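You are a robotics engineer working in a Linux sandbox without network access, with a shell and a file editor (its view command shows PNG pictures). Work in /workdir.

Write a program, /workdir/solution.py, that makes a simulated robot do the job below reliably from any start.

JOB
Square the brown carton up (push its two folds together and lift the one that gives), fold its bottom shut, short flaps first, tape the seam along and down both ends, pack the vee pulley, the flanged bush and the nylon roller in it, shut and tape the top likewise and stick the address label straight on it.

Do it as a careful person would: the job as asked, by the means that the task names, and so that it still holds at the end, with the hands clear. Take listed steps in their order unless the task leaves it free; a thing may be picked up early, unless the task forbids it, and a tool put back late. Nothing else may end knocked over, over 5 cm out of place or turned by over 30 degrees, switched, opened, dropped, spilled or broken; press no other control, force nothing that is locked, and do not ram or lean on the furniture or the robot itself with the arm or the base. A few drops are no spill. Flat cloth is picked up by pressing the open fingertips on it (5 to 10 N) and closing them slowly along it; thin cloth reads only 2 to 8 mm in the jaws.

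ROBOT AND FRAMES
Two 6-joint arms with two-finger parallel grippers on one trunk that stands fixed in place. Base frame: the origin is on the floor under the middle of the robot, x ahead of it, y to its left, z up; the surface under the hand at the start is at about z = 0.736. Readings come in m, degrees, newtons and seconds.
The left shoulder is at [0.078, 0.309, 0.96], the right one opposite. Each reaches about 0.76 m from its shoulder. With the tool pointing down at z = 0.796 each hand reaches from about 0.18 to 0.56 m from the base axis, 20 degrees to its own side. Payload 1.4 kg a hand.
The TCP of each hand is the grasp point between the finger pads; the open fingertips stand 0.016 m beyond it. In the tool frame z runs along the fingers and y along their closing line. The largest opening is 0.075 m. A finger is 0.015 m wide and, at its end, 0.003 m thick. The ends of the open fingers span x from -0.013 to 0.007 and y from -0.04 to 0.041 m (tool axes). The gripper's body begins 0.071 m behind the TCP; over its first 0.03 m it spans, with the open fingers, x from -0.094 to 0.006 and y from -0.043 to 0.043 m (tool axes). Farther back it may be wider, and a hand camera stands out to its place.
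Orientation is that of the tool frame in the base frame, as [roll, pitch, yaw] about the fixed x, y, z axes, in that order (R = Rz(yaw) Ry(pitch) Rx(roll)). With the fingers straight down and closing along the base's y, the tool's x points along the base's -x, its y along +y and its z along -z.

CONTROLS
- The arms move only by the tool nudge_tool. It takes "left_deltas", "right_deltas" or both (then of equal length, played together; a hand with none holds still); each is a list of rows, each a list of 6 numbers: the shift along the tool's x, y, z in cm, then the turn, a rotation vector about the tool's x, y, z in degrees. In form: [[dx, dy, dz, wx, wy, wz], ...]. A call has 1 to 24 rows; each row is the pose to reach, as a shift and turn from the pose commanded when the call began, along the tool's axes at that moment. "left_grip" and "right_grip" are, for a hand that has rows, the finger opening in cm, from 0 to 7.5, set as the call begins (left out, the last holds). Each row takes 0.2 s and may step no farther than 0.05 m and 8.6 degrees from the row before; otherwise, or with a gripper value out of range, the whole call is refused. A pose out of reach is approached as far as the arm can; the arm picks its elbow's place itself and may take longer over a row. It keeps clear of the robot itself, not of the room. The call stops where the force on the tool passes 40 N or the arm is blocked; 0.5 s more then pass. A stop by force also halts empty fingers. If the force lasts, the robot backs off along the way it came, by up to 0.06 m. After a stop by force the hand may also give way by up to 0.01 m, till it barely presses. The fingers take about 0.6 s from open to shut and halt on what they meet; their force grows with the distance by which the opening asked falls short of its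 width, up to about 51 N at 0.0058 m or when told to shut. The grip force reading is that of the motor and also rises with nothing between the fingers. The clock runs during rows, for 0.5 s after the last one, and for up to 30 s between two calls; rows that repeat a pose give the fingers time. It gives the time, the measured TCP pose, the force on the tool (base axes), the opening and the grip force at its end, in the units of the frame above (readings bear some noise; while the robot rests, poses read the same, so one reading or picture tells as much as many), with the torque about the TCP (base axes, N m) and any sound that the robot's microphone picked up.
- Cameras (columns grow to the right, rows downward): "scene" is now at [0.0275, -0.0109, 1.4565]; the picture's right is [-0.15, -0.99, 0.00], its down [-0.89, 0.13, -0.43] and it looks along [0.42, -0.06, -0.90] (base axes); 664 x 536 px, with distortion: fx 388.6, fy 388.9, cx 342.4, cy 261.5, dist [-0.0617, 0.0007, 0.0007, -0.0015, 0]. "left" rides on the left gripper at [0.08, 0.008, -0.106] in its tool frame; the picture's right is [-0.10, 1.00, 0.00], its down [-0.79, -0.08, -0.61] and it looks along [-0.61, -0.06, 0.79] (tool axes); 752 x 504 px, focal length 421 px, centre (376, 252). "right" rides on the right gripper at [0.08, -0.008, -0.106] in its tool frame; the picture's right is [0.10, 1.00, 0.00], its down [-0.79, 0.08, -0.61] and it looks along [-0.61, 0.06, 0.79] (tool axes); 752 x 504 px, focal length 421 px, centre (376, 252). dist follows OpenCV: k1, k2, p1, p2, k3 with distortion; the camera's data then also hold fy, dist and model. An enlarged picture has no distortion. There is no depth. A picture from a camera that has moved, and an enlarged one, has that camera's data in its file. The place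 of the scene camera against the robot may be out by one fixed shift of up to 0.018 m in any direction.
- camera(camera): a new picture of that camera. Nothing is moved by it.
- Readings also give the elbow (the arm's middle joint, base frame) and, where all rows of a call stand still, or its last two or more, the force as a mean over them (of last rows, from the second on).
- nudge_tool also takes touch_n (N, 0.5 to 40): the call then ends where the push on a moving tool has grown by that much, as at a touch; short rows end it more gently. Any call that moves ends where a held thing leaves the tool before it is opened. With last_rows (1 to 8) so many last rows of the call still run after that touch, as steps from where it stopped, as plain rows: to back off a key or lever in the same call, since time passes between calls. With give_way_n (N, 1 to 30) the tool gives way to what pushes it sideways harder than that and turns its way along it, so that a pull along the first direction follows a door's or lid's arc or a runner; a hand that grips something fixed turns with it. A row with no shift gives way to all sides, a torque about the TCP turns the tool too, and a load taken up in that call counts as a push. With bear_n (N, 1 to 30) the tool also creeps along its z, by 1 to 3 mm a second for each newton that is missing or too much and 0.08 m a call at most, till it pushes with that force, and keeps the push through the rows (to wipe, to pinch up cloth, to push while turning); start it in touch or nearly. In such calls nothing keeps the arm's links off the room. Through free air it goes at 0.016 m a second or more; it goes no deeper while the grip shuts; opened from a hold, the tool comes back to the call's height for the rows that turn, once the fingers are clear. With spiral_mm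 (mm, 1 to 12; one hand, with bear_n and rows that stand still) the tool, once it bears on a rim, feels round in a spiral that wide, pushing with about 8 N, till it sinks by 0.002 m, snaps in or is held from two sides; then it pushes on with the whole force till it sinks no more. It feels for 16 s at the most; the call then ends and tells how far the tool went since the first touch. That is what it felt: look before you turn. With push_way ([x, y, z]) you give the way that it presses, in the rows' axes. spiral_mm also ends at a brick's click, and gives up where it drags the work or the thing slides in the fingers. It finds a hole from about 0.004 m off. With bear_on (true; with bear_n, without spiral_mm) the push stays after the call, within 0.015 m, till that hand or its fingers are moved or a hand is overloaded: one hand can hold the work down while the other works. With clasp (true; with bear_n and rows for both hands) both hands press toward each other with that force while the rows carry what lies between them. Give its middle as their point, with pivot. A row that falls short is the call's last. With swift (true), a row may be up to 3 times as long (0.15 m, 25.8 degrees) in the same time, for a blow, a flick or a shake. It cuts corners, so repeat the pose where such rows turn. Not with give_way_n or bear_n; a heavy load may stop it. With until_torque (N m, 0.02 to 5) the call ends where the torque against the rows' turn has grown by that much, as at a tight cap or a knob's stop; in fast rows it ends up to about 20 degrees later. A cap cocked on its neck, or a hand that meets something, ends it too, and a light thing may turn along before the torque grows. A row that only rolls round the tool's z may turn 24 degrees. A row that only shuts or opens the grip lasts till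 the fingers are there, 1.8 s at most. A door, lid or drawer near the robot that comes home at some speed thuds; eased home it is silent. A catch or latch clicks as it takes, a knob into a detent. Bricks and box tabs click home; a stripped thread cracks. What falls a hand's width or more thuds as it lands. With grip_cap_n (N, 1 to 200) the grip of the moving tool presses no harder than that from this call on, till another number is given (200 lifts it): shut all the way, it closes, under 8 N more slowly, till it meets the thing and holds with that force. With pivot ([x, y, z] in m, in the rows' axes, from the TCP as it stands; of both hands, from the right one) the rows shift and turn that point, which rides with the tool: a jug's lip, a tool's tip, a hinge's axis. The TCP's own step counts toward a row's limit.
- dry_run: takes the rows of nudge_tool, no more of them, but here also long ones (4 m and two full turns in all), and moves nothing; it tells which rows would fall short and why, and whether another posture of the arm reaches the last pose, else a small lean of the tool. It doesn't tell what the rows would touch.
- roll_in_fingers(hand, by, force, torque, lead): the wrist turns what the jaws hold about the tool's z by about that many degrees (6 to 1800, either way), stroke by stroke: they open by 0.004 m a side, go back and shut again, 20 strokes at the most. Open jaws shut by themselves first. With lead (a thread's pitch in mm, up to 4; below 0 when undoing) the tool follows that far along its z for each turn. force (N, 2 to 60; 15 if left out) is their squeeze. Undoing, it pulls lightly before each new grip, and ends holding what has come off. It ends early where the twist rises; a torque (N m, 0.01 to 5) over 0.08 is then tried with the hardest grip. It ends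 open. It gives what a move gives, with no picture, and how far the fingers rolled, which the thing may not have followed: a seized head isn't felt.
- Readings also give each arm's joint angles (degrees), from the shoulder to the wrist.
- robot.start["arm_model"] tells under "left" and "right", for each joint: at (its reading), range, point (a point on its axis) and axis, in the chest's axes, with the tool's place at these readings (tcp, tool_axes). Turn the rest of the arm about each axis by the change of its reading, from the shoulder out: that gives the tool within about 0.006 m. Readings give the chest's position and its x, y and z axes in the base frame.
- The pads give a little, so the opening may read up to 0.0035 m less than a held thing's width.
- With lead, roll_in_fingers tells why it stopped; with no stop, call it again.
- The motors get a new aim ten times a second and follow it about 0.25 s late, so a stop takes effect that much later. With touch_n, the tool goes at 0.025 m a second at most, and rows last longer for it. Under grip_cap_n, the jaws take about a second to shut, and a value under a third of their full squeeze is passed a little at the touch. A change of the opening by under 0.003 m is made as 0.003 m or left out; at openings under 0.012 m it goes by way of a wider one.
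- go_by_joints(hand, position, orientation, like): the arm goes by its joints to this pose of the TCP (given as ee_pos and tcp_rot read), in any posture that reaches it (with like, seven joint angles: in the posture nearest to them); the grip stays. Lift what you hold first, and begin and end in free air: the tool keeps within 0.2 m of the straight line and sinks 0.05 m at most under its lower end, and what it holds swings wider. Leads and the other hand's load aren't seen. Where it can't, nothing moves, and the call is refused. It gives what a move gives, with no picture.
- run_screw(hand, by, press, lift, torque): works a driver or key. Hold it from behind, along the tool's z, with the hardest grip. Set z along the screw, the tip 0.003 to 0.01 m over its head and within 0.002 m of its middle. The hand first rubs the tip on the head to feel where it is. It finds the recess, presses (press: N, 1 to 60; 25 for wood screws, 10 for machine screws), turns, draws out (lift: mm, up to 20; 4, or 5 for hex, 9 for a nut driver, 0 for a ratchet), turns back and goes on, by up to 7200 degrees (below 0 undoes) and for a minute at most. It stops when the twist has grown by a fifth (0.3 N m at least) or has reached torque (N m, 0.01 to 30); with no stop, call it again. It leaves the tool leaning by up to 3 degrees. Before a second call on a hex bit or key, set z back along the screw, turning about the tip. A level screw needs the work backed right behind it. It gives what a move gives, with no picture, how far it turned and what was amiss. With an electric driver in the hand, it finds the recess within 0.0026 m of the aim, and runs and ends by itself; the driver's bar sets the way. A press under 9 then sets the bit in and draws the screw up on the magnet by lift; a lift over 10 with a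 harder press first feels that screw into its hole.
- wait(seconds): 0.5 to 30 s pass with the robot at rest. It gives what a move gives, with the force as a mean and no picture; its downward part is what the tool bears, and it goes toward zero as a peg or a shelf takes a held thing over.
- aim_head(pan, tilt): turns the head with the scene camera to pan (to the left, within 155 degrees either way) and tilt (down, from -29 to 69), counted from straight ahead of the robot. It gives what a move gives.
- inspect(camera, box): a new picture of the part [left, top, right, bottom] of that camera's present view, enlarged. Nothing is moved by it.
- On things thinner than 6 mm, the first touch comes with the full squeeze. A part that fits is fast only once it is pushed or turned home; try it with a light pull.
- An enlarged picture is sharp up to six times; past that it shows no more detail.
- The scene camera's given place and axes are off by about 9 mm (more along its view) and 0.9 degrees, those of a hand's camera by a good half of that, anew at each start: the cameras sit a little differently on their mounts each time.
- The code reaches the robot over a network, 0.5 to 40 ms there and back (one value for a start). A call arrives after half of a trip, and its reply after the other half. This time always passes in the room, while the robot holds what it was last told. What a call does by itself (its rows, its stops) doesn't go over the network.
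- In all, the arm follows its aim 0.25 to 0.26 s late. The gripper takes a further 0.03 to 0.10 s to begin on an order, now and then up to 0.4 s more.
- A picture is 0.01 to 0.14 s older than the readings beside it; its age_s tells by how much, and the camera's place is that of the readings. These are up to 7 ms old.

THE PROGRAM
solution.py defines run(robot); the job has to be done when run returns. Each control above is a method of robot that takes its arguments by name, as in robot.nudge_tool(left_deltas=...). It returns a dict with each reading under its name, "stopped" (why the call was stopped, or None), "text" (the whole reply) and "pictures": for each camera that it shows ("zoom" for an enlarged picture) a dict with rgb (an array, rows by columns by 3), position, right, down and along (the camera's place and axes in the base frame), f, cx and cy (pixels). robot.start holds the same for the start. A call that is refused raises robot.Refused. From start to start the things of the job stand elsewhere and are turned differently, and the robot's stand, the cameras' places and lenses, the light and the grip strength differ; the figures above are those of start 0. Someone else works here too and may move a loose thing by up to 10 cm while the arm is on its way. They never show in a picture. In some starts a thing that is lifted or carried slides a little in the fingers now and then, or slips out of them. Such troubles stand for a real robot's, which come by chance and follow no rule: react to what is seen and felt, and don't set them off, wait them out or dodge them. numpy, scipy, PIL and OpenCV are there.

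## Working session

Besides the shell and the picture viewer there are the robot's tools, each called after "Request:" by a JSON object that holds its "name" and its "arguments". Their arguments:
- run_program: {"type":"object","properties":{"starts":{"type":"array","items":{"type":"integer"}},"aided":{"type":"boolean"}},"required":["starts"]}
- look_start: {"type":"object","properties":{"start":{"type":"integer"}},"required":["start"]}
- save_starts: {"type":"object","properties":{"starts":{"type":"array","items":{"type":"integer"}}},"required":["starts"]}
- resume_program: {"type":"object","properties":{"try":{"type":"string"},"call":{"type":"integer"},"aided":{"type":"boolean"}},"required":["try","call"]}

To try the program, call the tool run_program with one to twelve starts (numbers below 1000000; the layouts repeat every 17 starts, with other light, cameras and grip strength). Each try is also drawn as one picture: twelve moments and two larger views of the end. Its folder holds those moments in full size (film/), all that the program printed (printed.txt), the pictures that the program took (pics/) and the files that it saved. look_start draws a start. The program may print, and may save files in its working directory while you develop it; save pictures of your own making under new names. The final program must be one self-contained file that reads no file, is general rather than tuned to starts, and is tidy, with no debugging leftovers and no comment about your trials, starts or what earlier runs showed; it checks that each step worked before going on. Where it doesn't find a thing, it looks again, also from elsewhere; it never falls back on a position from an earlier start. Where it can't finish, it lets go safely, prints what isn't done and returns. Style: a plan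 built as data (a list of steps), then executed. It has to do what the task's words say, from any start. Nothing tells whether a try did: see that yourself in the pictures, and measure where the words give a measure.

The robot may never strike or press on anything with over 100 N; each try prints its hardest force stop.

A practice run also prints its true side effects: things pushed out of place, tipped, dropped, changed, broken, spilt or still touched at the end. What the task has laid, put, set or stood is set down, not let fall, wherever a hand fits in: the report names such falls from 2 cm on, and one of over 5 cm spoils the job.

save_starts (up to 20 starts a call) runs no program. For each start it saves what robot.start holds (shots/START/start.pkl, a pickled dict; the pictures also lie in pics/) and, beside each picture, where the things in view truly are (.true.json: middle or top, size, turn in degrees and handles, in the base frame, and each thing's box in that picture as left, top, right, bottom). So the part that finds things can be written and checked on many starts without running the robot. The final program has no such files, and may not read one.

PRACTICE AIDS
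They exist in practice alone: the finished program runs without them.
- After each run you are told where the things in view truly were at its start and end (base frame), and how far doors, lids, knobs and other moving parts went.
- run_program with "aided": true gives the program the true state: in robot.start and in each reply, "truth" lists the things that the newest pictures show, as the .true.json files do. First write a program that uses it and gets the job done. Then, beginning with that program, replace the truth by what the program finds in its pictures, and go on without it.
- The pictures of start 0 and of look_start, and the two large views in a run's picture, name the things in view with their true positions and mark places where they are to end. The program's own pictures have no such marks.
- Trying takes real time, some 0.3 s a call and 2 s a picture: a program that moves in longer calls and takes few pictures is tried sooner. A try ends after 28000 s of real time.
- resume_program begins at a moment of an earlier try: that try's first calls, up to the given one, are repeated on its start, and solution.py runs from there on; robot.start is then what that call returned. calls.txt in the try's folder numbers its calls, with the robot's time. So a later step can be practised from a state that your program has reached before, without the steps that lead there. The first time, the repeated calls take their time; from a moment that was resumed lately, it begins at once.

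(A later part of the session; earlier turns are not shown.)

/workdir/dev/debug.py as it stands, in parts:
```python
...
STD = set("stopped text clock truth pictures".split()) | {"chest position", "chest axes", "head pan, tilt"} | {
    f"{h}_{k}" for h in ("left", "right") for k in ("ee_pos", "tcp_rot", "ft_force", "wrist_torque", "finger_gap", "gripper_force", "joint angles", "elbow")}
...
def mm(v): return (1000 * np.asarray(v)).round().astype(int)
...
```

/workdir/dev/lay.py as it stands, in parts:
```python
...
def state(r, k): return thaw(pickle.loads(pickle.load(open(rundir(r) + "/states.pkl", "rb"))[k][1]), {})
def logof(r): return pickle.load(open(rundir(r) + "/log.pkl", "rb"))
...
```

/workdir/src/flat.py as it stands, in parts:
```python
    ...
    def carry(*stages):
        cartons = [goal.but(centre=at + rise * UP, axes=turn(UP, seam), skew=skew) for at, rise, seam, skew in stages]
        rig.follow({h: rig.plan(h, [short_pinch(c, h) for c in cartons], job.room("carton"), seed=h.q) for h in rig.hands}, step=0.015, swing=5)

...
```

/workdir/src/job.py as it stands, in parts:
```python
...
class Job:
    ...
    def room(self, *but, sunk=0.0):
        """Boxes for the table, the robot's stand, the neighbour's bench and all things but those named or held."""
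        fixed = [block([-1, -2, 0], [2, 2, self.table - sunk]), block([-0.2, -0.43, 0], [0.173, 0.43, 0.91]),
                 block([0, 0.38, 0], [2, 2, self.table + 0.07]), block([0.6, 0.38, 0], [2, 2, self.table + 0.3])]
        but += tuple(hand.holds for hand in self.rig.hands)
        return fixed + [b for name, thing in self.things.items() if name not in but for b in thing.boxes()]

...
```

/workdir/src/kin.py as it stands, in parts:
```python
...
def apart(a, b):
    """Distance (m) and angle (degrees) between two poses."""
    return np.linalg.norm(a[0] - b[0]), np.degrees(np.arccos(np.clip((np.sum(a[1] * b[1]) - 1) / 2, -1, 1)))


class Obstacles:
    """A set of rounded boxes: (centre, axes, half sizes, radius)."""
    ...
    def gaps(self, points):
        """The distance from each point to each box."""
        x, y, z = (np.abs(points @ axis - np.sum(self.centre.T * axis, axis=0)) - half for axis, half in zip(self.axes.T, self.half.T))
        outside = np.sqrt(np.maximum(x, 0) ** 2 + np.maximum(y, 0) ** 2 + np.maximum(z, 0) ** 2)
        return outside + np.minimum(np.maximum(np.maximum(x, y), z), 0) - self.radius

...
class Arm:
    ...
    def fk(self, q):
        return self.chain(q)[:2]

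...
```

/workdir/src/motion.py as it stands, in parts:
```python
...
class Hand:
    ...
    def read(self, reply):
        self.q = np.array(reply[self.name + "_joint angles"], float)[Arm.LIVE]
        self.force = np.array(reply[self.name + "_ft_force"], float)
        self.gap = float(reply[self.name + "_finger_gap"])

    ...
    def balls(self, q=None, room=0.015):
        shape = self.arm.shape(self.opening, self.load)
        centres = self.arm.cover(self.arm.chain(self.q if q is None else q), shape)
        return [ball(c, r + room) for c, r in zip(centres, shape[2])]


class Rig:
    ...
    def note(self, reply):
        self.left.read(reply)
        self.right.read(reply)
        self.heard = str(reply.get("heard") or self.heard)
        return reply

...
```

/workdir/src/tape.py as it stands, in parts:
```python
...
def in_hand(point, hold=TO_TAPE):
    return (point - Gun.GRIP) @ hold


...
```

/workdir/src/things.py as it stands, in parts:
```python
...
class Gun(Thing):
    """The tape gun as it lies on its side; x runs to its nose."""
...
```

View /workdir/my/a.png

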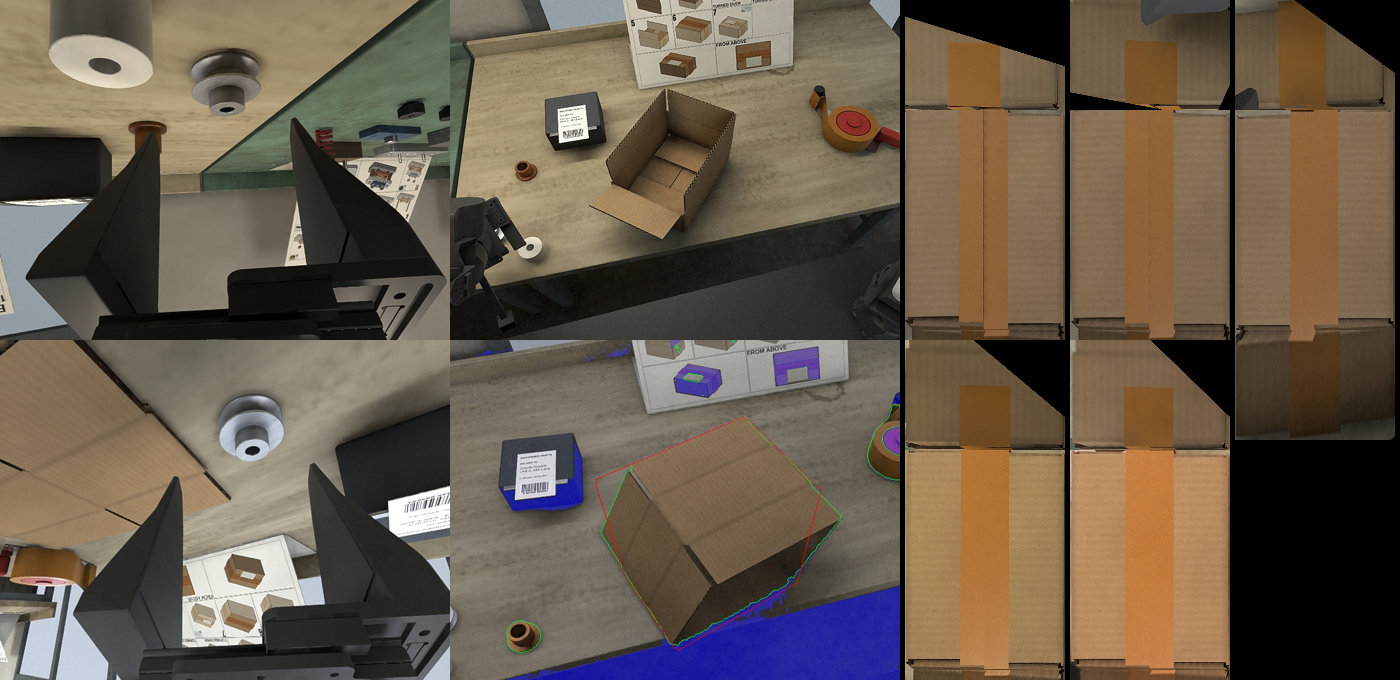

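```bash
cd /workdir && python3 - <<'EOF'
exec(open("/workdir/dev/lay.py").read())
for r in "79_12 79_7 79_8 78_13 78_14 78_15 78_16 68_9 68_10".split():
    job = state(r, 3); job.rig.heard = ""; out = {h: [] for h in job.rig.hands}
    for k, name, kw, x in logof(r):
        if name == "wait":
            job.rig.note(x)
            for h in job.rig.hands:
                if np.abs(h.q - job.PARKED[h.name]).max() < 15:
                    d, a = apart(h.arm.fk(h.q), h.arm.fk(job.PARKED[h.name])); out[h].append((k, round(1000 * d), round(a, 1)))
    print(r, [(h.name, np.percentile([o[1] for o in v], [50, 90, 100]), np.percentile([o[2] for o in v], [50, 90, 100])) for h, v in out.items()])
    if r == "79_12": print([(k, d) for k, d, a in out[job.rig.left]][:60])
for k, name, kw, x in logof("79_8"):
    if k in (316,): print({a: b for a, b in x.items() if a not in STD}, kw.keys())
job = state("79_8", 11); job.rig.heard = ""; L, R = job.rig.hands
R.carry("gun", [(*in_hand(point), radius) for point, radius in Gun.BALLS]); L.opening = 0; R.opening = 0.022
for k, name, kw, x in logof("79_8"):
    if k in (315, 316, 317):
        job.rig.note(x); A, B = L.balls(room=0), R.balls(room=0)
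        D = np.array([[np.linalg.norm(a[0] - b[0]) - a[3] - b[3] for b in B] for a in A]); i, j = np.unravel_index(D.argmin(), D.shape)
        G = Obstacles(job.room()).gaps(np.array([a[0] for a in A])) - np.array([a[3] for a in A])[:, None]
        print(k, i, j, mm(D.min()), A[i][0], B[j][0], [(b, G[b].argmin(), mm(G[b].min())) for b in range(25, 42) if G[b].min() < 0.04], L.force, [t for t in x["truth"] if "gun" in t["name"]])
EOF
grep -n " ! " runs/079_start12/say.txt | grep -v heard | cut -c1-200; ls runs/079_start8/film
```

```text
79_12 [('left', array([ 2. , 24.5, 27. ]), array([0.3, 2.6, 3.2])), ('right', array([3., 4., 6.]), array([0.3, 0.5, 1.2]))]
[(5, 2), (7, 2), (45, 1), (48, 1), (51, 1), (55, 1), (59, 1), (62, 1), (66, 1), (69, 1), (72, 1), (75, 1), (77, 1), (79, 1), (81, 1), (83, 1), (85, 1), (87, 1), (89, 1), (91, 1), (93, 1), (95, 1), (108, 4), (110, 4), (112, 4), (115, 4), (126, 4), (128, 4), (130, 4), (136, 2), (152, 4), (160, 5), (173, 5), (187, 1), (189, 1), (191, 1), (202, 1), (204, 1), (211, 3), (234, 26), (236, 26), (253, 22), (255, 22), (272, 27), (274, 27), (276, 27), (283, 24), (336, 25), (338, 25), (341, 25), (348, 25), (350, 25), (357, 3), (407, 3), (409, 3), (412, 3), (415, 3), (422, 2), (424, 2), (431, 4)]
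79_7 [('left', array([1., 3., 5.]), array([0.2, 0.5, 0.7])), ('right', array([3., 7., 7.]), array([0.9, 1.1, 1.1]))]
79_8 [('left', array([2., 3., 5.]), array([0.3, 0.6, 0.7])), ('right', array([3., 4., 4.]), array([0.9, 0.9, 0.9]))]
78_13 [('left', array([ 2.,  9., 10.]), array([0.3, 0.9, 1. ])), ('right', array([1., 2., 3.]), array([0.3, 0.4, 0.8]))]
78_14 [('left', array([1., 3., 4.]), array([0.3, 0.6, 0.7])), ('right', array([2., 3., 5.]), array([0.3, 0.5, 0.8]))]
78_15 [('left', array([2., 3., 3.]), array([0.2 , 0.46, 0.8 ])), ('right', array([3., 5., 5.]), array([0.3, 0.8, 1.2]))]
78_16 [('left', array([1., 2., 3.]), array([0.5 , 0.64, 1.1 ])), ('right', array([3., 4., 5.]), array([0.5, 0.8, 0.8]))]
68_9 [('left', array([2., 6., 6.]), array([0.4, 0.7, 1.1])), ('right', array([2., 3., 3.]), array([0.4, 0.6, 0.7]))]
68_10 [('left', array([2., 6., 7.]), array([0.6, 1. , 1.1])), ('right', array([3. , 3.9, 5. ]), array([0.3, 0.6, 1.1]))]
{"left joints allow a turn about the tool's z of": [140.0, -100.0], "right joints allow a turn about the tool's z of": [160.0, -70.0], 'the left forearm leant on something, up to 6 N': ''} dict_keys(['right_deltas', 'left_deltas'])
315 11 31 34 [0.42  0.038 0.965] [ 0.353 -0.002  0.968] [] [ 3.  -2.5 16.1] [{'name': 'red tape gun', 'centre': [0.314, 0.031, 1.012], 'size': [0.307, 0.125, 0.058], 'yaw': -49.0, 'tilt': 90, 'foot_top_z': [0.854, 1.169], 'handles': [[0.266, 0.087, 1.072]]}]
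316 37 39 15 [0.268 0.217 1.202] [0.232 0.139 1.176] [] [-0.7  0.  15.9] [{'name': 'red tape gun', 'centre': [0.292, 0.044, 1.091], 'size': [0.307, 0.125, 0.058], 'yaw': -56.0, 'tilt': 85, 'foot_top_z': [0.936, 1.247], 'handles': [[0.246, 0.107, 1.146]]}]
317 38 39 24 [0.229 0.242 1.242] [0.231 0.139 1.196] [] [-0.6 -1.  -2.3] [{'name': 'red tape gun', 'centre': [0.296, 0.047, 1.103], 'size': [0.307, 0.125, 0.058], 'yaw': -51.0, 'tilt': 89, 'foot_top_z': [0.947, 1.26], 'handles': [[0.248, 0.106, 1.162]]}]
66:222 ! nudge_tool stopped=stopped in row 1 (left hand): the held thing left the tool; the commanded pose is now the  {}
00_0s.png
01_26s.png
02_63s.png
03_110s.png
04_134s.png
05_192s.png
06_283s.png
07_404s.png
08_567s.png
09_664s.png
10_782s.png
11_830s.png
```

```bash
cd /workdir && grep -h " turned \| pinched " runs/07[89]*/say.txt | grep -A1 "nz=[78][0-9]" | grep -v "^--" | cut -c1-130; cat src/label.py
```

```text
178 pinched [ 0.43  -0.137  0.817] az=-93 nz=75 th=38 [  1   0 -18   0] gaps 0 3 lag [0 0 1] [-2 -3  2]
179 turned [ 0.472 -0.048  0.883] az=-48 nz=16 th=49 [ 1  0 -1  0] gaps 0 3 lag [0 0 1] [ 1 -8 -1]
180 pinched [ 0.436 -0.148  0.815] az=-89 nz=75 th=40 [  1   0 -18   0] gaps 0 3 lag [ 1 -2  0] [ 1 -4  3]
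181 turned [ 0.472 -0.053  0.883] az=-47 nz=15 th=51 [1 0 0 0] gaps 0 3 lag [ 1 -2  0] [ 1 -8  1]
171 pinched [ 0.424 -0.173  0.823] az=-88 nz=80 th=46 [  1   0 -22   0] gaps 0 3 lag [0 0 1] [ 0 -6  3]
172 turned [ 0.433 -0.092  0.888] az=-53 nz=15 th=49 [ 1  0 -4  0] gaps 0 3 lag [0 0 1] [ 3 -6  0]
151 pinched [ 0.446 -0.149  0.825] az=-91 nz=74 th=39 [  0   0 -18   0] gaps 0 3 lag [0 1 2] [-1 -4  2]
152 turned [ 0.488 -0.052  0.892] az=-49 nz=19 th=48 [ 0  0 -1  0] gaps 0 2 lag [0 1 2] [  3 -12   3]
204 pinched [ 0.438 -0.12   0.817] az=-87 nz=83 th=66 [ 0  0 -5  0] gaps 0 3 lag [ 1 -7  3] [ 0 -1  1]
206 turned [ 0.553 -0.039  0.881] az=-45 nz=31 th=80 [0 0 1 0] gaps 0 2 lag [ 1 -7  3] [ -3 -24  11]
165 pinched [ 0.44  -0.134  0.828] az=-87 nz=75 th=39 [  1   0 -17   0] gaps 0 3 lag [ 0 -4  3] [ 1 -7  3]
167 turned [ 0.506 -0.023  0.9  ] az=-43 nz=17 th=57 [1 0 5 0] gaps 0 3 lag [ 0 -4  3] [  4 -14   2]
165 pinched [ 0.409 -0.113  0.809] az=-91 nz=75 th=40 [  1   0 -19   0] gaps 0 3 lag [0 1 2] [ 1 -3  3]
166 turned [ 0.453 -0.054  0.876] az=-49 nz=18 th=48 [ 1  0 -2  0] gaps 0 3 lag [0 1 2] [ 2 -7 -3]
167 pinched [ 0.435 -0.158  0.808] az=-91 nz=72 th=20 [  0   0 -16   0] gaps 0 3 lag [ 0 -1  0] [ 1 -2  1]
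168 turned [ 0.454 -0.079  0.887] az=-50 nz=18 th=34 [ 0  0 -4  0] gaps 0 3 lag [ 0 -1  0] [ 2 -7 -3]
# ---------------------------------------------------------------- the label

PEEL = (-0.05, 0.015), (0, 0), (-0.01, 0.02), (-0.03, 0.05), (-0.05, 0.11)
LAY = (0, 0.11), (0.02, 0.06), (0.008, 0.035), (0.002, 0.012), (0.002, 0.018), (-0.03, 0.018), (-0.06, 0.06)


def label_way(job, label, aside, tilt, stages, gap, room):
    """The left hand's way at a label's near edge, with one finger above the other.

    The fingers point `aside` of the label's length and down by `tilt`. Each stage is a shift along the label and a height.
    """
    along, ahead = label.axes[:, 0], turn(UP, aside) @ label.axes[:, 0]
    edge, tool = label.at([-Label.LENGTH / 2, 0, Label.HEIGHT]), frame(ahead * cos(tilt) - UP * sin(tilt), cross(UP, ahead))
    goals = [Goal(edge + forward * along + height * UP, oriented(tool, 1.0), local=TCP) for forward, height in stages]
    return job.rig.plan(job.rig.left, goals, room, gap=gap, within=[15, 3, 6, 8] + [15] * (len(stages) - 4), margin=0.012)


def label_on(carton):
    """The label as it is to lie: along the seam, on the middle of a long flap."""
    return Label(carton.rim + 0.035 * carton.w + (Carton.BOARD / 2 - Label.HEIGHT) * UP, carton.axes)


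def peel_way(job, carton):
    """How far aside the fingers are to point and their way to peel the label off, with the carton standing as given."""
    def ways(aside):
        label_way(job, label_on(carton), aside, 30, LAY, 0, job.room("carton"))
        return aside, label_way(job, job.things["label"], aside, 15, PEEL, 0.03, job.room("label", "carton") + carton.boxes())

    return first_that_works(ways, [(0,), (-15,), (15,), (-30,), (30,)], "the label is out of reach")


def clear_feeder(job):
    """Move the carton, if it keeps the hand from the label."""
    def shifted(*shift):
        peel_way(job, job.carton.moved([*shift, 0]))
        return np.array([*shift, 0])

    job.park()
    job.see_carton()
    job.see_label()
    shift = first_that_works(shifted, [(0, 0), (0, -0.03), (-0.01, -0.06), (-0.02, -0.09)], "the label is out of reach")
    say("label shift", shift)  #D
    if shift.any():
        clasp(job, job.carton.centre + shift - 0.015 * EY, seam_of(job.carton))


def take_label(job, way):
    rig, left = job.rig, job.rig.left
    job.approach({left: way}, 0.03)
    rig.follow({left: way[1:2]}, step=0.01)
    rig.grip(left, 0, grip_cap_n=200)
    rig.follow({left: way[2:]}, step=0.007)
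    down = left.arm.fk(left.q)[1].T @ -UP
    left.carry(None, [(*(0.04 * EZ + 0.005 * down), 0.04), (*(0.075 * EZ + 0.02 * down), 0.04)])


def check_label_held(job):
    """Look for the white of the label before the left hand's fingers."""
    ahead = job.rig.left.place(0.06 * EZ) - 0.012 * UP
    view, colours, _ = job.eyes.sight(ahead, 0.3)
    say("label held", colours.white[view.behind([ball(ahead, 0.04)])].mean())  #D
    if colours.white[view.behind([ball(ahead, 0.04)])].mean() < 0.04:
        raise Failed("the label is not in the fingers")


def stick_label(job):
    """Lay the label on the carton and dab it down with the other hand."""
    clear_feeder(job)
    rig, (left, right), carton, stuck = job.rig, job.rig.hands, job.carton, label_on(job.carton)
    aside, peel = peel_way(job, carton)
    say("aside", aside)  #D
    way = label_way(job, stuck, aside, 30, LAY, 0, job.room("carton"))
    spots = [(0.025, 0)] + [(along, across) for along in (0, -0.035, 0.035) for across in (-0.015, 0.015)]
    goals = [fingertip(stuck.at([*spot, Label.HEIGHT + height]), carton.w, 20, -carton.w, -press * UP, 0.4)
             for spot in spots for height, press in ((0.03, 0), (0.002, 0), (0.002, 4), (0.002, 0), (0.03, 0))]
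    dabs = rig.plan(right, goals, job.room("carton"), gap=0)
    take_label(job, peel)
    job.approach({left: way})
    check_label_held(job)
    rig.follow({left: way[1:4]}, step=0.008)
    left.carry()
    st(job, "laid", True, 0.3)  #D
    job.approach({right: dabs}, 0)
    rig.follow({right: dabs[1:3]}, step=0.012)
    rig.follow({left: way[4:5]}, grips={left: 0.013}, rest=2)
    rig.follow({left: way[5:]}, step=0.007)
    job.park(left)
    rig.follow({right: dabs[3:]}, step=0.012)


def check_label(job):
    job.park()
    wanted = label_on(job.see_carton())
    view, colours, arms = job.eyes.sight(job.carton.rim, 0.3)
    fit = Fit((view, solid(colours.white), ~arms))
    label = fit.best(wanted.moved, [0.01, 0.01, 5])
    label_note(job); say("seen", np.round(fit.agreement(label), 2), np.round(apart((label.foot, label.axes), (wanted.foot, wanted.axes)), 3))  #D
    if fit.agreement(label)[0] < 0.6 or apart((label.foot, label.axes), (wanted.foot, wanted.axes))[1] > 8:
        raise Failed("the label does not lie straight on the carton")
```

```bash
cd /workdir && wc -l src/*.py && cat src/motion.py src/job.py
```

```text
   124 src/cam.py
   168 src/eyes.py
   185 src/flaps.py
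   170 src/flat.py
   149 src/job.py
   392 src/kin.py
    99 src/label.py
   219 src/motion.py
   122 src/pack.py
    60 src/plan.py
   106 src/survey.py
   197 src/tape.py
   183 src/things.py
   102 src/turn.py
  2276 total
# ---------------------------------------------------------------- moving

OPEN = 0.075


class Failed(Exception):
    """A step did not work out."""


def legs(ways, first, last=None):
    """A part of each hand's way."""
    return {hand: way[first:last] for hand, way in ways.items()}


def first_that_works(attempt, choices, trouble):
    for choice in choices:
        try:
            return attempt(*choice)
        except Failed:
            continue
    raise Failed(trouble)


class Hand:
    """One arm's readings and what it was last told.

    `stated` is the arm as the robot believes it to be, `arm` as the cameras show it to be.
    """

    def __init__(self, name, start):
        self.name = name
        self.side = 1 if name == "left" else -1
        self.arm = self.stated = Arm(start["arm_model"][name], np.array(start["chest position"]))
        self.read(start)
        self.aim, self.lead, self.opening = self.q, np.zeros(6), self.gap
        self.carry()

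    def carry(self, name=None, load=(), weight=0.0, at=TCP):
        """Note what the hand holds: balls that cover it and where its weight acts, in the tool's axes."""
        self.holds, self.load, self.burden, self.lay_down = name, list(load), (weight * UP, at), None

    def read(self, reply):
        self.q = np.array(reply[self.name + "_joint angles"], float)[Arm.LIVE]
        self.force = np.array(reply[self.name + "_ft_force"], float)
        self.gap = float(reply[self.name + "_finger_gap"])

    def within(self, q):
        return np.clip(q, *(self.arm.range + [2.5, -2.5]).T)

    def rows(self, track):
        """Rows for nudge_tool that take the aim along the track; each joint is led on by what its friction holds it back."""
        start = last = self.stated.fk(self.aim + self.lead)
        rows = []
        for q in track:
            wanted = np.clip(self.lead + q - self.aim, -Arm.FRICTION, Arm.FRICTION)
            for share in (1, 0.5, 0.25, 0):
                lead = self.lead + share * (wanted - self.lead)
                pose = self.stated.fk(q + lead)
                if np.all(np.array(apart(last, pose)) < [0.049, 8.4]):
                    break
            self.aim, self.lead, last = q, lead, pose
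            rows.append(np.r_[100 * start[1].T @ (pose[0] - start[0]), np.degrees(rotvec(start[1].T @ pose[1]))].tolist())
        return rows

    def place(self, local=TIP):
        p, R = self.arm.fk(self.q)
        return p + R @ local

    def lags(self):
        return np.any(np.array(apart(self.arm.fk(self.pushing(self.q, *self.burden)), self.arm.fk(self.aim))) > [0.035, 9])

    def pushing(self, q, force, local=TIP):
        """The aim at which the soft joints stand at q while the tool's point pushes with that force."""
        p, R, points, axes, _ = self.arm.chain(q)
        return q + np.degrees(cross(axes, p + R @ local - points) @ force / Arm.STIFFNESS)

    def balls(self, q=None, room=0.015):
        shape = self.arm.shape(self.opening, self.load)
        centres = self.arm.cover(self.arm.chain(self.q if q is None else q), shape)
        return [ball(c, r + room) for c, r in zip(centres, shape[2])]


class Rig:
    """Both arms, moved by joint angles."""

    def __init__(self, robot):
        self.robot = robot
        self.left, self.right = self.hands = Hand("left", robot.start), Hand("right", robot.start)
        self.heard = ""

    def other(self, hand):
        return self.right if hand is self.left else self.left

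    def note(self, reply):
        self.left.read(reply)
        self.right.read(reply)
        self.heard = str(reply.get("heard") or self.heard)
        return reply

    def wait(self, seconds):
        self.note(self.robot.wait(seconds=seconds))

    def play(self, tracks, grips=None, **options):
        """Send equally long lists of joint angles, one entry a row."""
        for first in range(0, len(next(iter(tracks.values()))), 24):
            args, told = dict(options), {hand: (hand.aim, hand.lead, hand.opening) for hand in tracks}
            for hand, track in tracks.items():
                args[hand.name + "_deltas"] = hand.rows(track[first:first + 24])
                if grips and hand in grips and first == 0:
                    hand.opening = grips[hand]
                    args[hand.name + "_grip"] = 100 * grips[hand]
            try:
                reply = self.note(self.robot.nudge_tool(**args))
            except self.robot.Refused:
                for hand in tracks:
                    hand.aim, hand.lead, hand.opening = told[hand]
                raise
            short = [h for h in tracks if any(key.startswith(h.name + " hand out of reach") for key in reply)]
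            for hand in tracks:
                if reply["stopped"]:
                    hand.aim, hand.lead = hand.q, np.zeros(6)
                elif hand in short:
                    self.settle(hand)
            slid = re.search(r"row (\d+).*left the tool", reply["stopped"] or "")
            if slid and not any(hand.holds for hand in tracks):
                return self.follow(legs(tracks, first + int(slid.group(1)) - 1), step=0.015)
            if reply["stopped"] or short:
                raise Failed("an arm was stopped" if reply["stopped"] else "an arm fell short")

    def settle(self, hand):
        """Make the arm's present pose its aim."""
        hand.aim, hand.lead = hand.within(hand.q), np.zeros(6)
        p, R = hand.stated.fk(hand.aim)
        try:
            self.note(self.robot.go_by_joints(hand=hand.name, position=p.tolist(), like=np.insert(hand.aim, 2, 0).tolist(),
                                              orientation=Rot.from_matrix(R).as_euler("xyz", degrees=True).tolist()))
        except self.robot.Refused:
            pass

    def tracks(self, ways, step, swing):
        """Cut lists of joint angles into rows of at most so many metres and degrees; the hands keep in step."""
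        legs = max(len(way) for way in ways.values())
        ways = {h: [h.aim] + [h.within(way[min(i, len(way) - 1)]) for i in range(legs)] for h, way in ways.items()}
        tracks = {h: [] for h in ways}
        for i in range(legs):
            n, excess = 1, 1.0
            while True:
                n = int(np.ceil(n * excess))
                part = {h: np.linspace(way[i], way[i + 1], n + 1) for h, way in ways.items()}
                poses = [[h.arm.fk(q) for q in qs] for h, qs in part.items()]
                excess = max(max(d / step, a / swing) for ps in poses for d, a in map(apart, ps, ps[1:]))
                if excess <= 1:
                    break
            for h in ways:
                tracks[h] += list(part[h][1:])
        return tracks

    def follow(self, ways, step=0.03, swing=7.0, grips=None, rest=0, **options):
        """Go through lists of joint angles, then stand still for `rest` rows."""
        self.play({h: track + track[-1:] * rest for h, track in self.tracks(ways, step, swing).items()}, grips, **options)

    def grip(self, hand, gap, **options):
        self.play({hand: [hand.aim]}, {hand: gap}, **options)

    def plan(self, hand, goals, boxes, gap=None, seed=None, tips=False, within=180, **options):
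        """Aims for the joints at which the hand meets the goals, within so many degrees, and pushes with their forces."""
        planner = Planner(hand.arm, hand.arm.shape(hand.opening if gap is None else gap, hand.load, tips), goals, boxes, **options)
        Q = planner.solve(seed)[0]
        miss, depth, askew = planner.faults(Q)
        plan_note(hand, planner, Q, miss.max(), depth.max())  #D
        if miss.max() > 0.008 or depth.max() > 0.003 or np.any(askew > within):
            raise Failed(f"the {hand.name} hand has no room or no reach")
        return np.array([hand.pushing(q, goal.force, goal.local) + hand.pushing(q, *hand.burden) - q for q, goal in zip(Q, goals)])

    def shifted(self, hand, *shifts):
        """Joint angles that take the hand from where it is by these shifts, keeping its attitude as far as it can."""
        p, R = hand.arm.fk(hand.q)
        goals = [Goal(p + shift, oriented(R, 0.5), local=TCP, weight=1.0) for shift in shifts]
        return [hand.pushing(q, *hand.burden) for q in Planner(hand.arm, hand.arm.shape(0), goals, [ball(-UP, 0)]).solve(hand.q)[0]]

    def routes(self, targets, boxes, gaps):
        """Ways for the hands to go one after the other, in the order given."""
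        at, ways = {h: h.q for h in (self.left, self.right)}, {}
        for hand, q in targets.items():
            other = self.other(hand)
            shape = hand.arm.shape(gaps.get(hand, hand.opening), hand.load)
            routers = (Router(hand.arm, shape, boxes + other.balls(at[other], 0.01), hand.q, q, margin) for margin in (0.03, 0.012))
            ways[hand] = next(filter(None, map(Router.solve, routers)), None)
            if ways[hand] is None:
                return None
            at[hand] = q
        return ways

    def travel(self, targets, boxes, grips=None):
        """Take the hands through free air to the given joint angles; fingers shut on setting off and open on arriving."""
        closing = {h: gap for h, gap in (grips or {}).items() if gap < h.opening}
        opening = {h: gap for h, gap in (grips or {}).items() if gap > h.opening}
        ways = self.routes(targets, boxes, closing)
        if ways is None and len(targets) > 1:
            ways = self.routes(dict(reversed(targets.items())), boxes, closing)
        if ways is None:
            raise Failed("no free way for the arm")
        turns = [ways]
        if len(ways) > 1 and min(self.between(*qs) for qs in zip(*map(self.tracks(ways, 0.03, 8).get, (self.left, self.right)))) < 0.04:
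            turns = [{hand: way} for hand, way in ways.items()]
        for moving in turns:
            self.follow(moving, step=0.04, swing=7.0, grips=closing)
        if any(hand.lags() for hand in targets):
            self.wait(1)
        for hand in filter(Hand.lags, targets):
            self.settle(hand)
            raise Failed("an arm has not arrived")
        if opening:
            self.play({h: [h.aim] for h in opening}, opening)

    def between(self, left, right):
        """The room between the two arms at these postures."""
        centres, radii = (np.array(part) for part in list(zip(*self.right.balls(right, 0)))[::3])
        return (Obstacles(self.left.balls(left, 0)).gaps(centres).min(axis=1) - radii).min()
# ---------------------------------------------------------------- what the robot knows


class Job:
    """The robot, and the things on the table as they were last seen.

    `flat` and `upright` are the carton as it is to lie for squaring and to stand for all that follows.
    """

    PARKED = {"left": np.array([-25.0, -10, 100, 60, 90, 0]), "right": np.array([-50.0, -10, 100, 60, 90, 0])}

    def __init__(self, robot):
        self.robot, self.rig = robot, Rig(robot)
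        self.eyes = Eyes(self.rig)
        self.table, self.edge, self.drawings, self.things = 0.74, None, [], {}
        self.flat = self.upright = self.gun_home = None
        self.retrying = False

    @property
    def carton(self):
        return self.things["carton"]

    @carton.setter
    def carton(self, carton):
        self.things["carton"] = carton

    def room(self, *but, sunk=0.0):
        """Boxes for the table, the robot's stand, the neighbour's bench and all things but those named or held."""
        fixed = [block([-1, -2, 0], [2, 2, self.table - sunk]), block([-0.2, -0.43, 0], [0.173, 0.43, 0.91]),
                 block([0, 0.38, 0], [2, 2, self.table + 0.07]), block([0.6, 0.38, 0], [2, 2, self.table + 0.3])]
        but += tuple(hand.holds for hand in self.rig.hands)
        return fixed + [b for name, thing in self.things.items() if name not in but for b in thing.boxes()]

    def inset(self, point):
        """How far a point lies inside the table's edge."""
        return cv2.pointPolygonTest(self.edge, (float(point[0]), float(point[1])), True)

    def park(self, *hands):
        away = {h: self.PARKED[h.name] for h in hands or self.rig.hands if np.abs(h.q - self.PARKED[h.name]).max() > 5}
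        if away:
            self.rig.travel(away, self.room())

    def approach(self, ways, gap=None):
        """Bring the hands through free air to where their ways begin."""
        self.rig.travel({hand: way[0] for hand, way in ways.items()}, self.room(), None if gap is None else dict.fromkeys(ways, gap))

    def show(self, hand, point, offset):
        """Aim a hand's camera at a point, from about that offset."""
        place, axes = self.eyes.mounts[hand]
        self.approach({hand: self.rig.plan(hand, [Goal(point + offset, [(axes[:, 2], -unit(offset), 1.0)], local=place)], self.room(), margin=0.03)})

    def back_off(self):
        """Ease off, let go of whatever is not being carried, put down what is, and clear the table."""
        rig = self.rig
        free = [hand for hand in rig.hands if not hand.holds or hand.gap < 0.01]
        for hand in free:
            hand.carry()
        low = [hand for hand in rig.hands if hand.place()[2] < self.table + 0.27]
        if low:
            rig.follow({hand: rig.shifted(hand, 0 * UP) for hand in low}, step=0.015)
            rig.play({hand: [hand.aim] for hand in low}, {hand: min(OPEN, hand.gap + 0.02) for hand in free})
            out = {hand: -0.05 * hand.arm.fk(hand.q)[1][:, 2] * (hand in free) for hand in low}
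            rig.follow({hand: rig.shifted(hand, out[hand] + 0.01 * UP, out[hand] + 0.08 * UP) for hand in low}, step=0.015)
        self.park(*free)
        for hand in rig.hands:
            if hand.holds:
                hand.lay_down()
        self.park()
        for hand in rig.hands:
            rig.settle(hand)

    def let_go(self, hands, gap=OPEN, rise=0.06):
        self.rig.play({hand: [hand.aim] for hand in hands}, dict.fromkeys(hands, gap))
        self.rig.follow({hand: self.rig.shifted(hand, 0.02 * UP, rise * UP) for hand in hands}, step=0.02)

    def accept(self, name, fit, thing, least=0.6):
        """Take a thing's new place if the picture bears it out."""
        agreement, shown = fit.agreement(thing)
        fit_note(self, name, fit, thing, agreement, shown)  #D
        if agreement < least or shown < 0.25:
            raise Failed(f"the {name} is not to be seen")
        self.things[name] = thing
        return thing

    def see_carton(self, *guesses, skew=True, flaps=(), judge=None):
        """Find the carton, with its skew and the angles of its half shut long flaps and of those named.

        Between several guesses the outline decides, or else the judge.
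        """
        guesses = guesses or [self.carton]
        flaps = list(flaps) + [side for side in (FRONT, BACK) if 15 < guesses[0].flaps[side] < 70]
        view, colours, arms = self.eyes.sight(guesses[0].centre, 0.62)
        drawn = grown(view.outline(self.drawings), 5) & colours.brown
        fit = Fit((view, solid(colours.brown) & ~drawn, (colours.wood | ~arms & (colours.warmth < 0.06)) & ~drawn & (colours.light > -0.8)))

        def near(guess):
            def changed(x):
                moved = guess.moved(x[:3]).but(skew=max(Carton.FLAT, guess.skew + x[3]))
                return moved.folded(dict(zip(flaps, guess.flaps[flaps] + x[4:]))).resting(self.table)
            return fit.best(changed, [0.015, 0.015, 5, 8 * (skew and guess.flaps[::2].max() < 90)] + [10] * len(flaps))

        def around(guess):
            found, shifts = near(guess), np.linspace(-0.1, 0.1, 7)
            if fit.agreement(found)[0] > 0.88:
                return found
            strewn = [guess.moved([x, y, yaw]) for x in shifts for y in shifts for yaw in range(-30, 31, 15)]
            return max([found, *map(near, sorted(strewn, key=fit.score)[-3:])], key=fit.score)

        best = max(map(around, guesses), key=(lambda carton: judge(carton, view, colours)) if judge else fit.score)
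        return self.accept("carton", fit, best, 0.6 if judge else 0.75)

    def see_gun(self, hand=None):
        """Find the gun by its red hub and handle."""
        middle = self.things["gun"].foot if "gun" in self.things else None
        view, colours, arms = self.eyes.sight(middle, 0.55, hand)
        chart = Chart(self.table + 0.045, 0.002, y=(0.25, -0.85))
        reds = [oblong(rim) for rim in chart.patches(grown(view.sample(chart.points, colours.red.astype(np.uint8)), 1))[:2]]
        if len(reds) < 2:
            raise Failed("the gun is not to be seen")
        hub, handle = (red[0] for red in sorted(reds, key=lambda red: red[2] / (red[3] + 1e-6)))
        axes = turn(UP, azimuth(hub - handle) - 12.5)
        guess = Gun((hub - axes @ Gun.ROLL) * [1, 1, 0] + self.table * UP, axes)
        fit = Fit((view, colours.red, colours.wood | ~arms))
        return self.accept("gun", fit, fit.best(guess.moved, [0.008, 0.008, 4]))

    def see_label(self):
        """Find the label as a white sheet with the dark feeder round its far end."""
        middle = self.things["label"].at(Label.HEIGHT * UP) if "label" in self.things else None
        view, colours, arms = self.eyes.sight(middle, 0.35)
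        shown = ~arms & ~grown(view.outline(self.things["leaflet"].hulls()), 6)
        chart = Chart(self.table + Label.HEIGHT, 0.004, (0.8, 0.3), (0.3, -0.7))
        white, dark = (view.sample(chart.points, (mask & shown).astype(np.float32)) for mask in (colours.white, colours.light < -0.4))
        middle = chart.point(cv2.minMaxLoc(blur(white, 5) * blur(dark, 11))[3]) - Label.HEIGHT * UP
        fit = Fit((view, solid(colours.white & shown), shown))
        found = [fit.best(Label(middle, turn(UP, yaw)).moved, [0.01, 0.01, 10]) for yaw in (-40, 0, 40)]
        return self.accept("label", fit, max(found, key=fit.score))

    def see_part(self, name, hand=None):
        """Find a part: from the hand or the head where it was, or else anywhere on the table."""
        known = [(self.things[name].foot, 0.03 if hand else 0.14)] if name in self.things else []
        for near, reach in known + [(np.array([0.47, y, self.table]), 0.28) for y in (0.05, -0.45) if not hand]:
            view, colours, _ = self.eyes.sight(near, 2.3 * reach, hand)
            part, score = PARTS[name].spotted(view, colours, near, reach)
            rival = max(other.spotted(view, colours, part.foot, 0.01)[1] for other in PARTS.values() if other is not PARTS[name])
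            fit_note(self, name, None, part, score, rival)  #D
            if score > max(rival - 0.1, 0.4 if hand else 0.5):
                self.things[name] = part
                return part
        raise Failed(f"the {name} is not to be seen")
```

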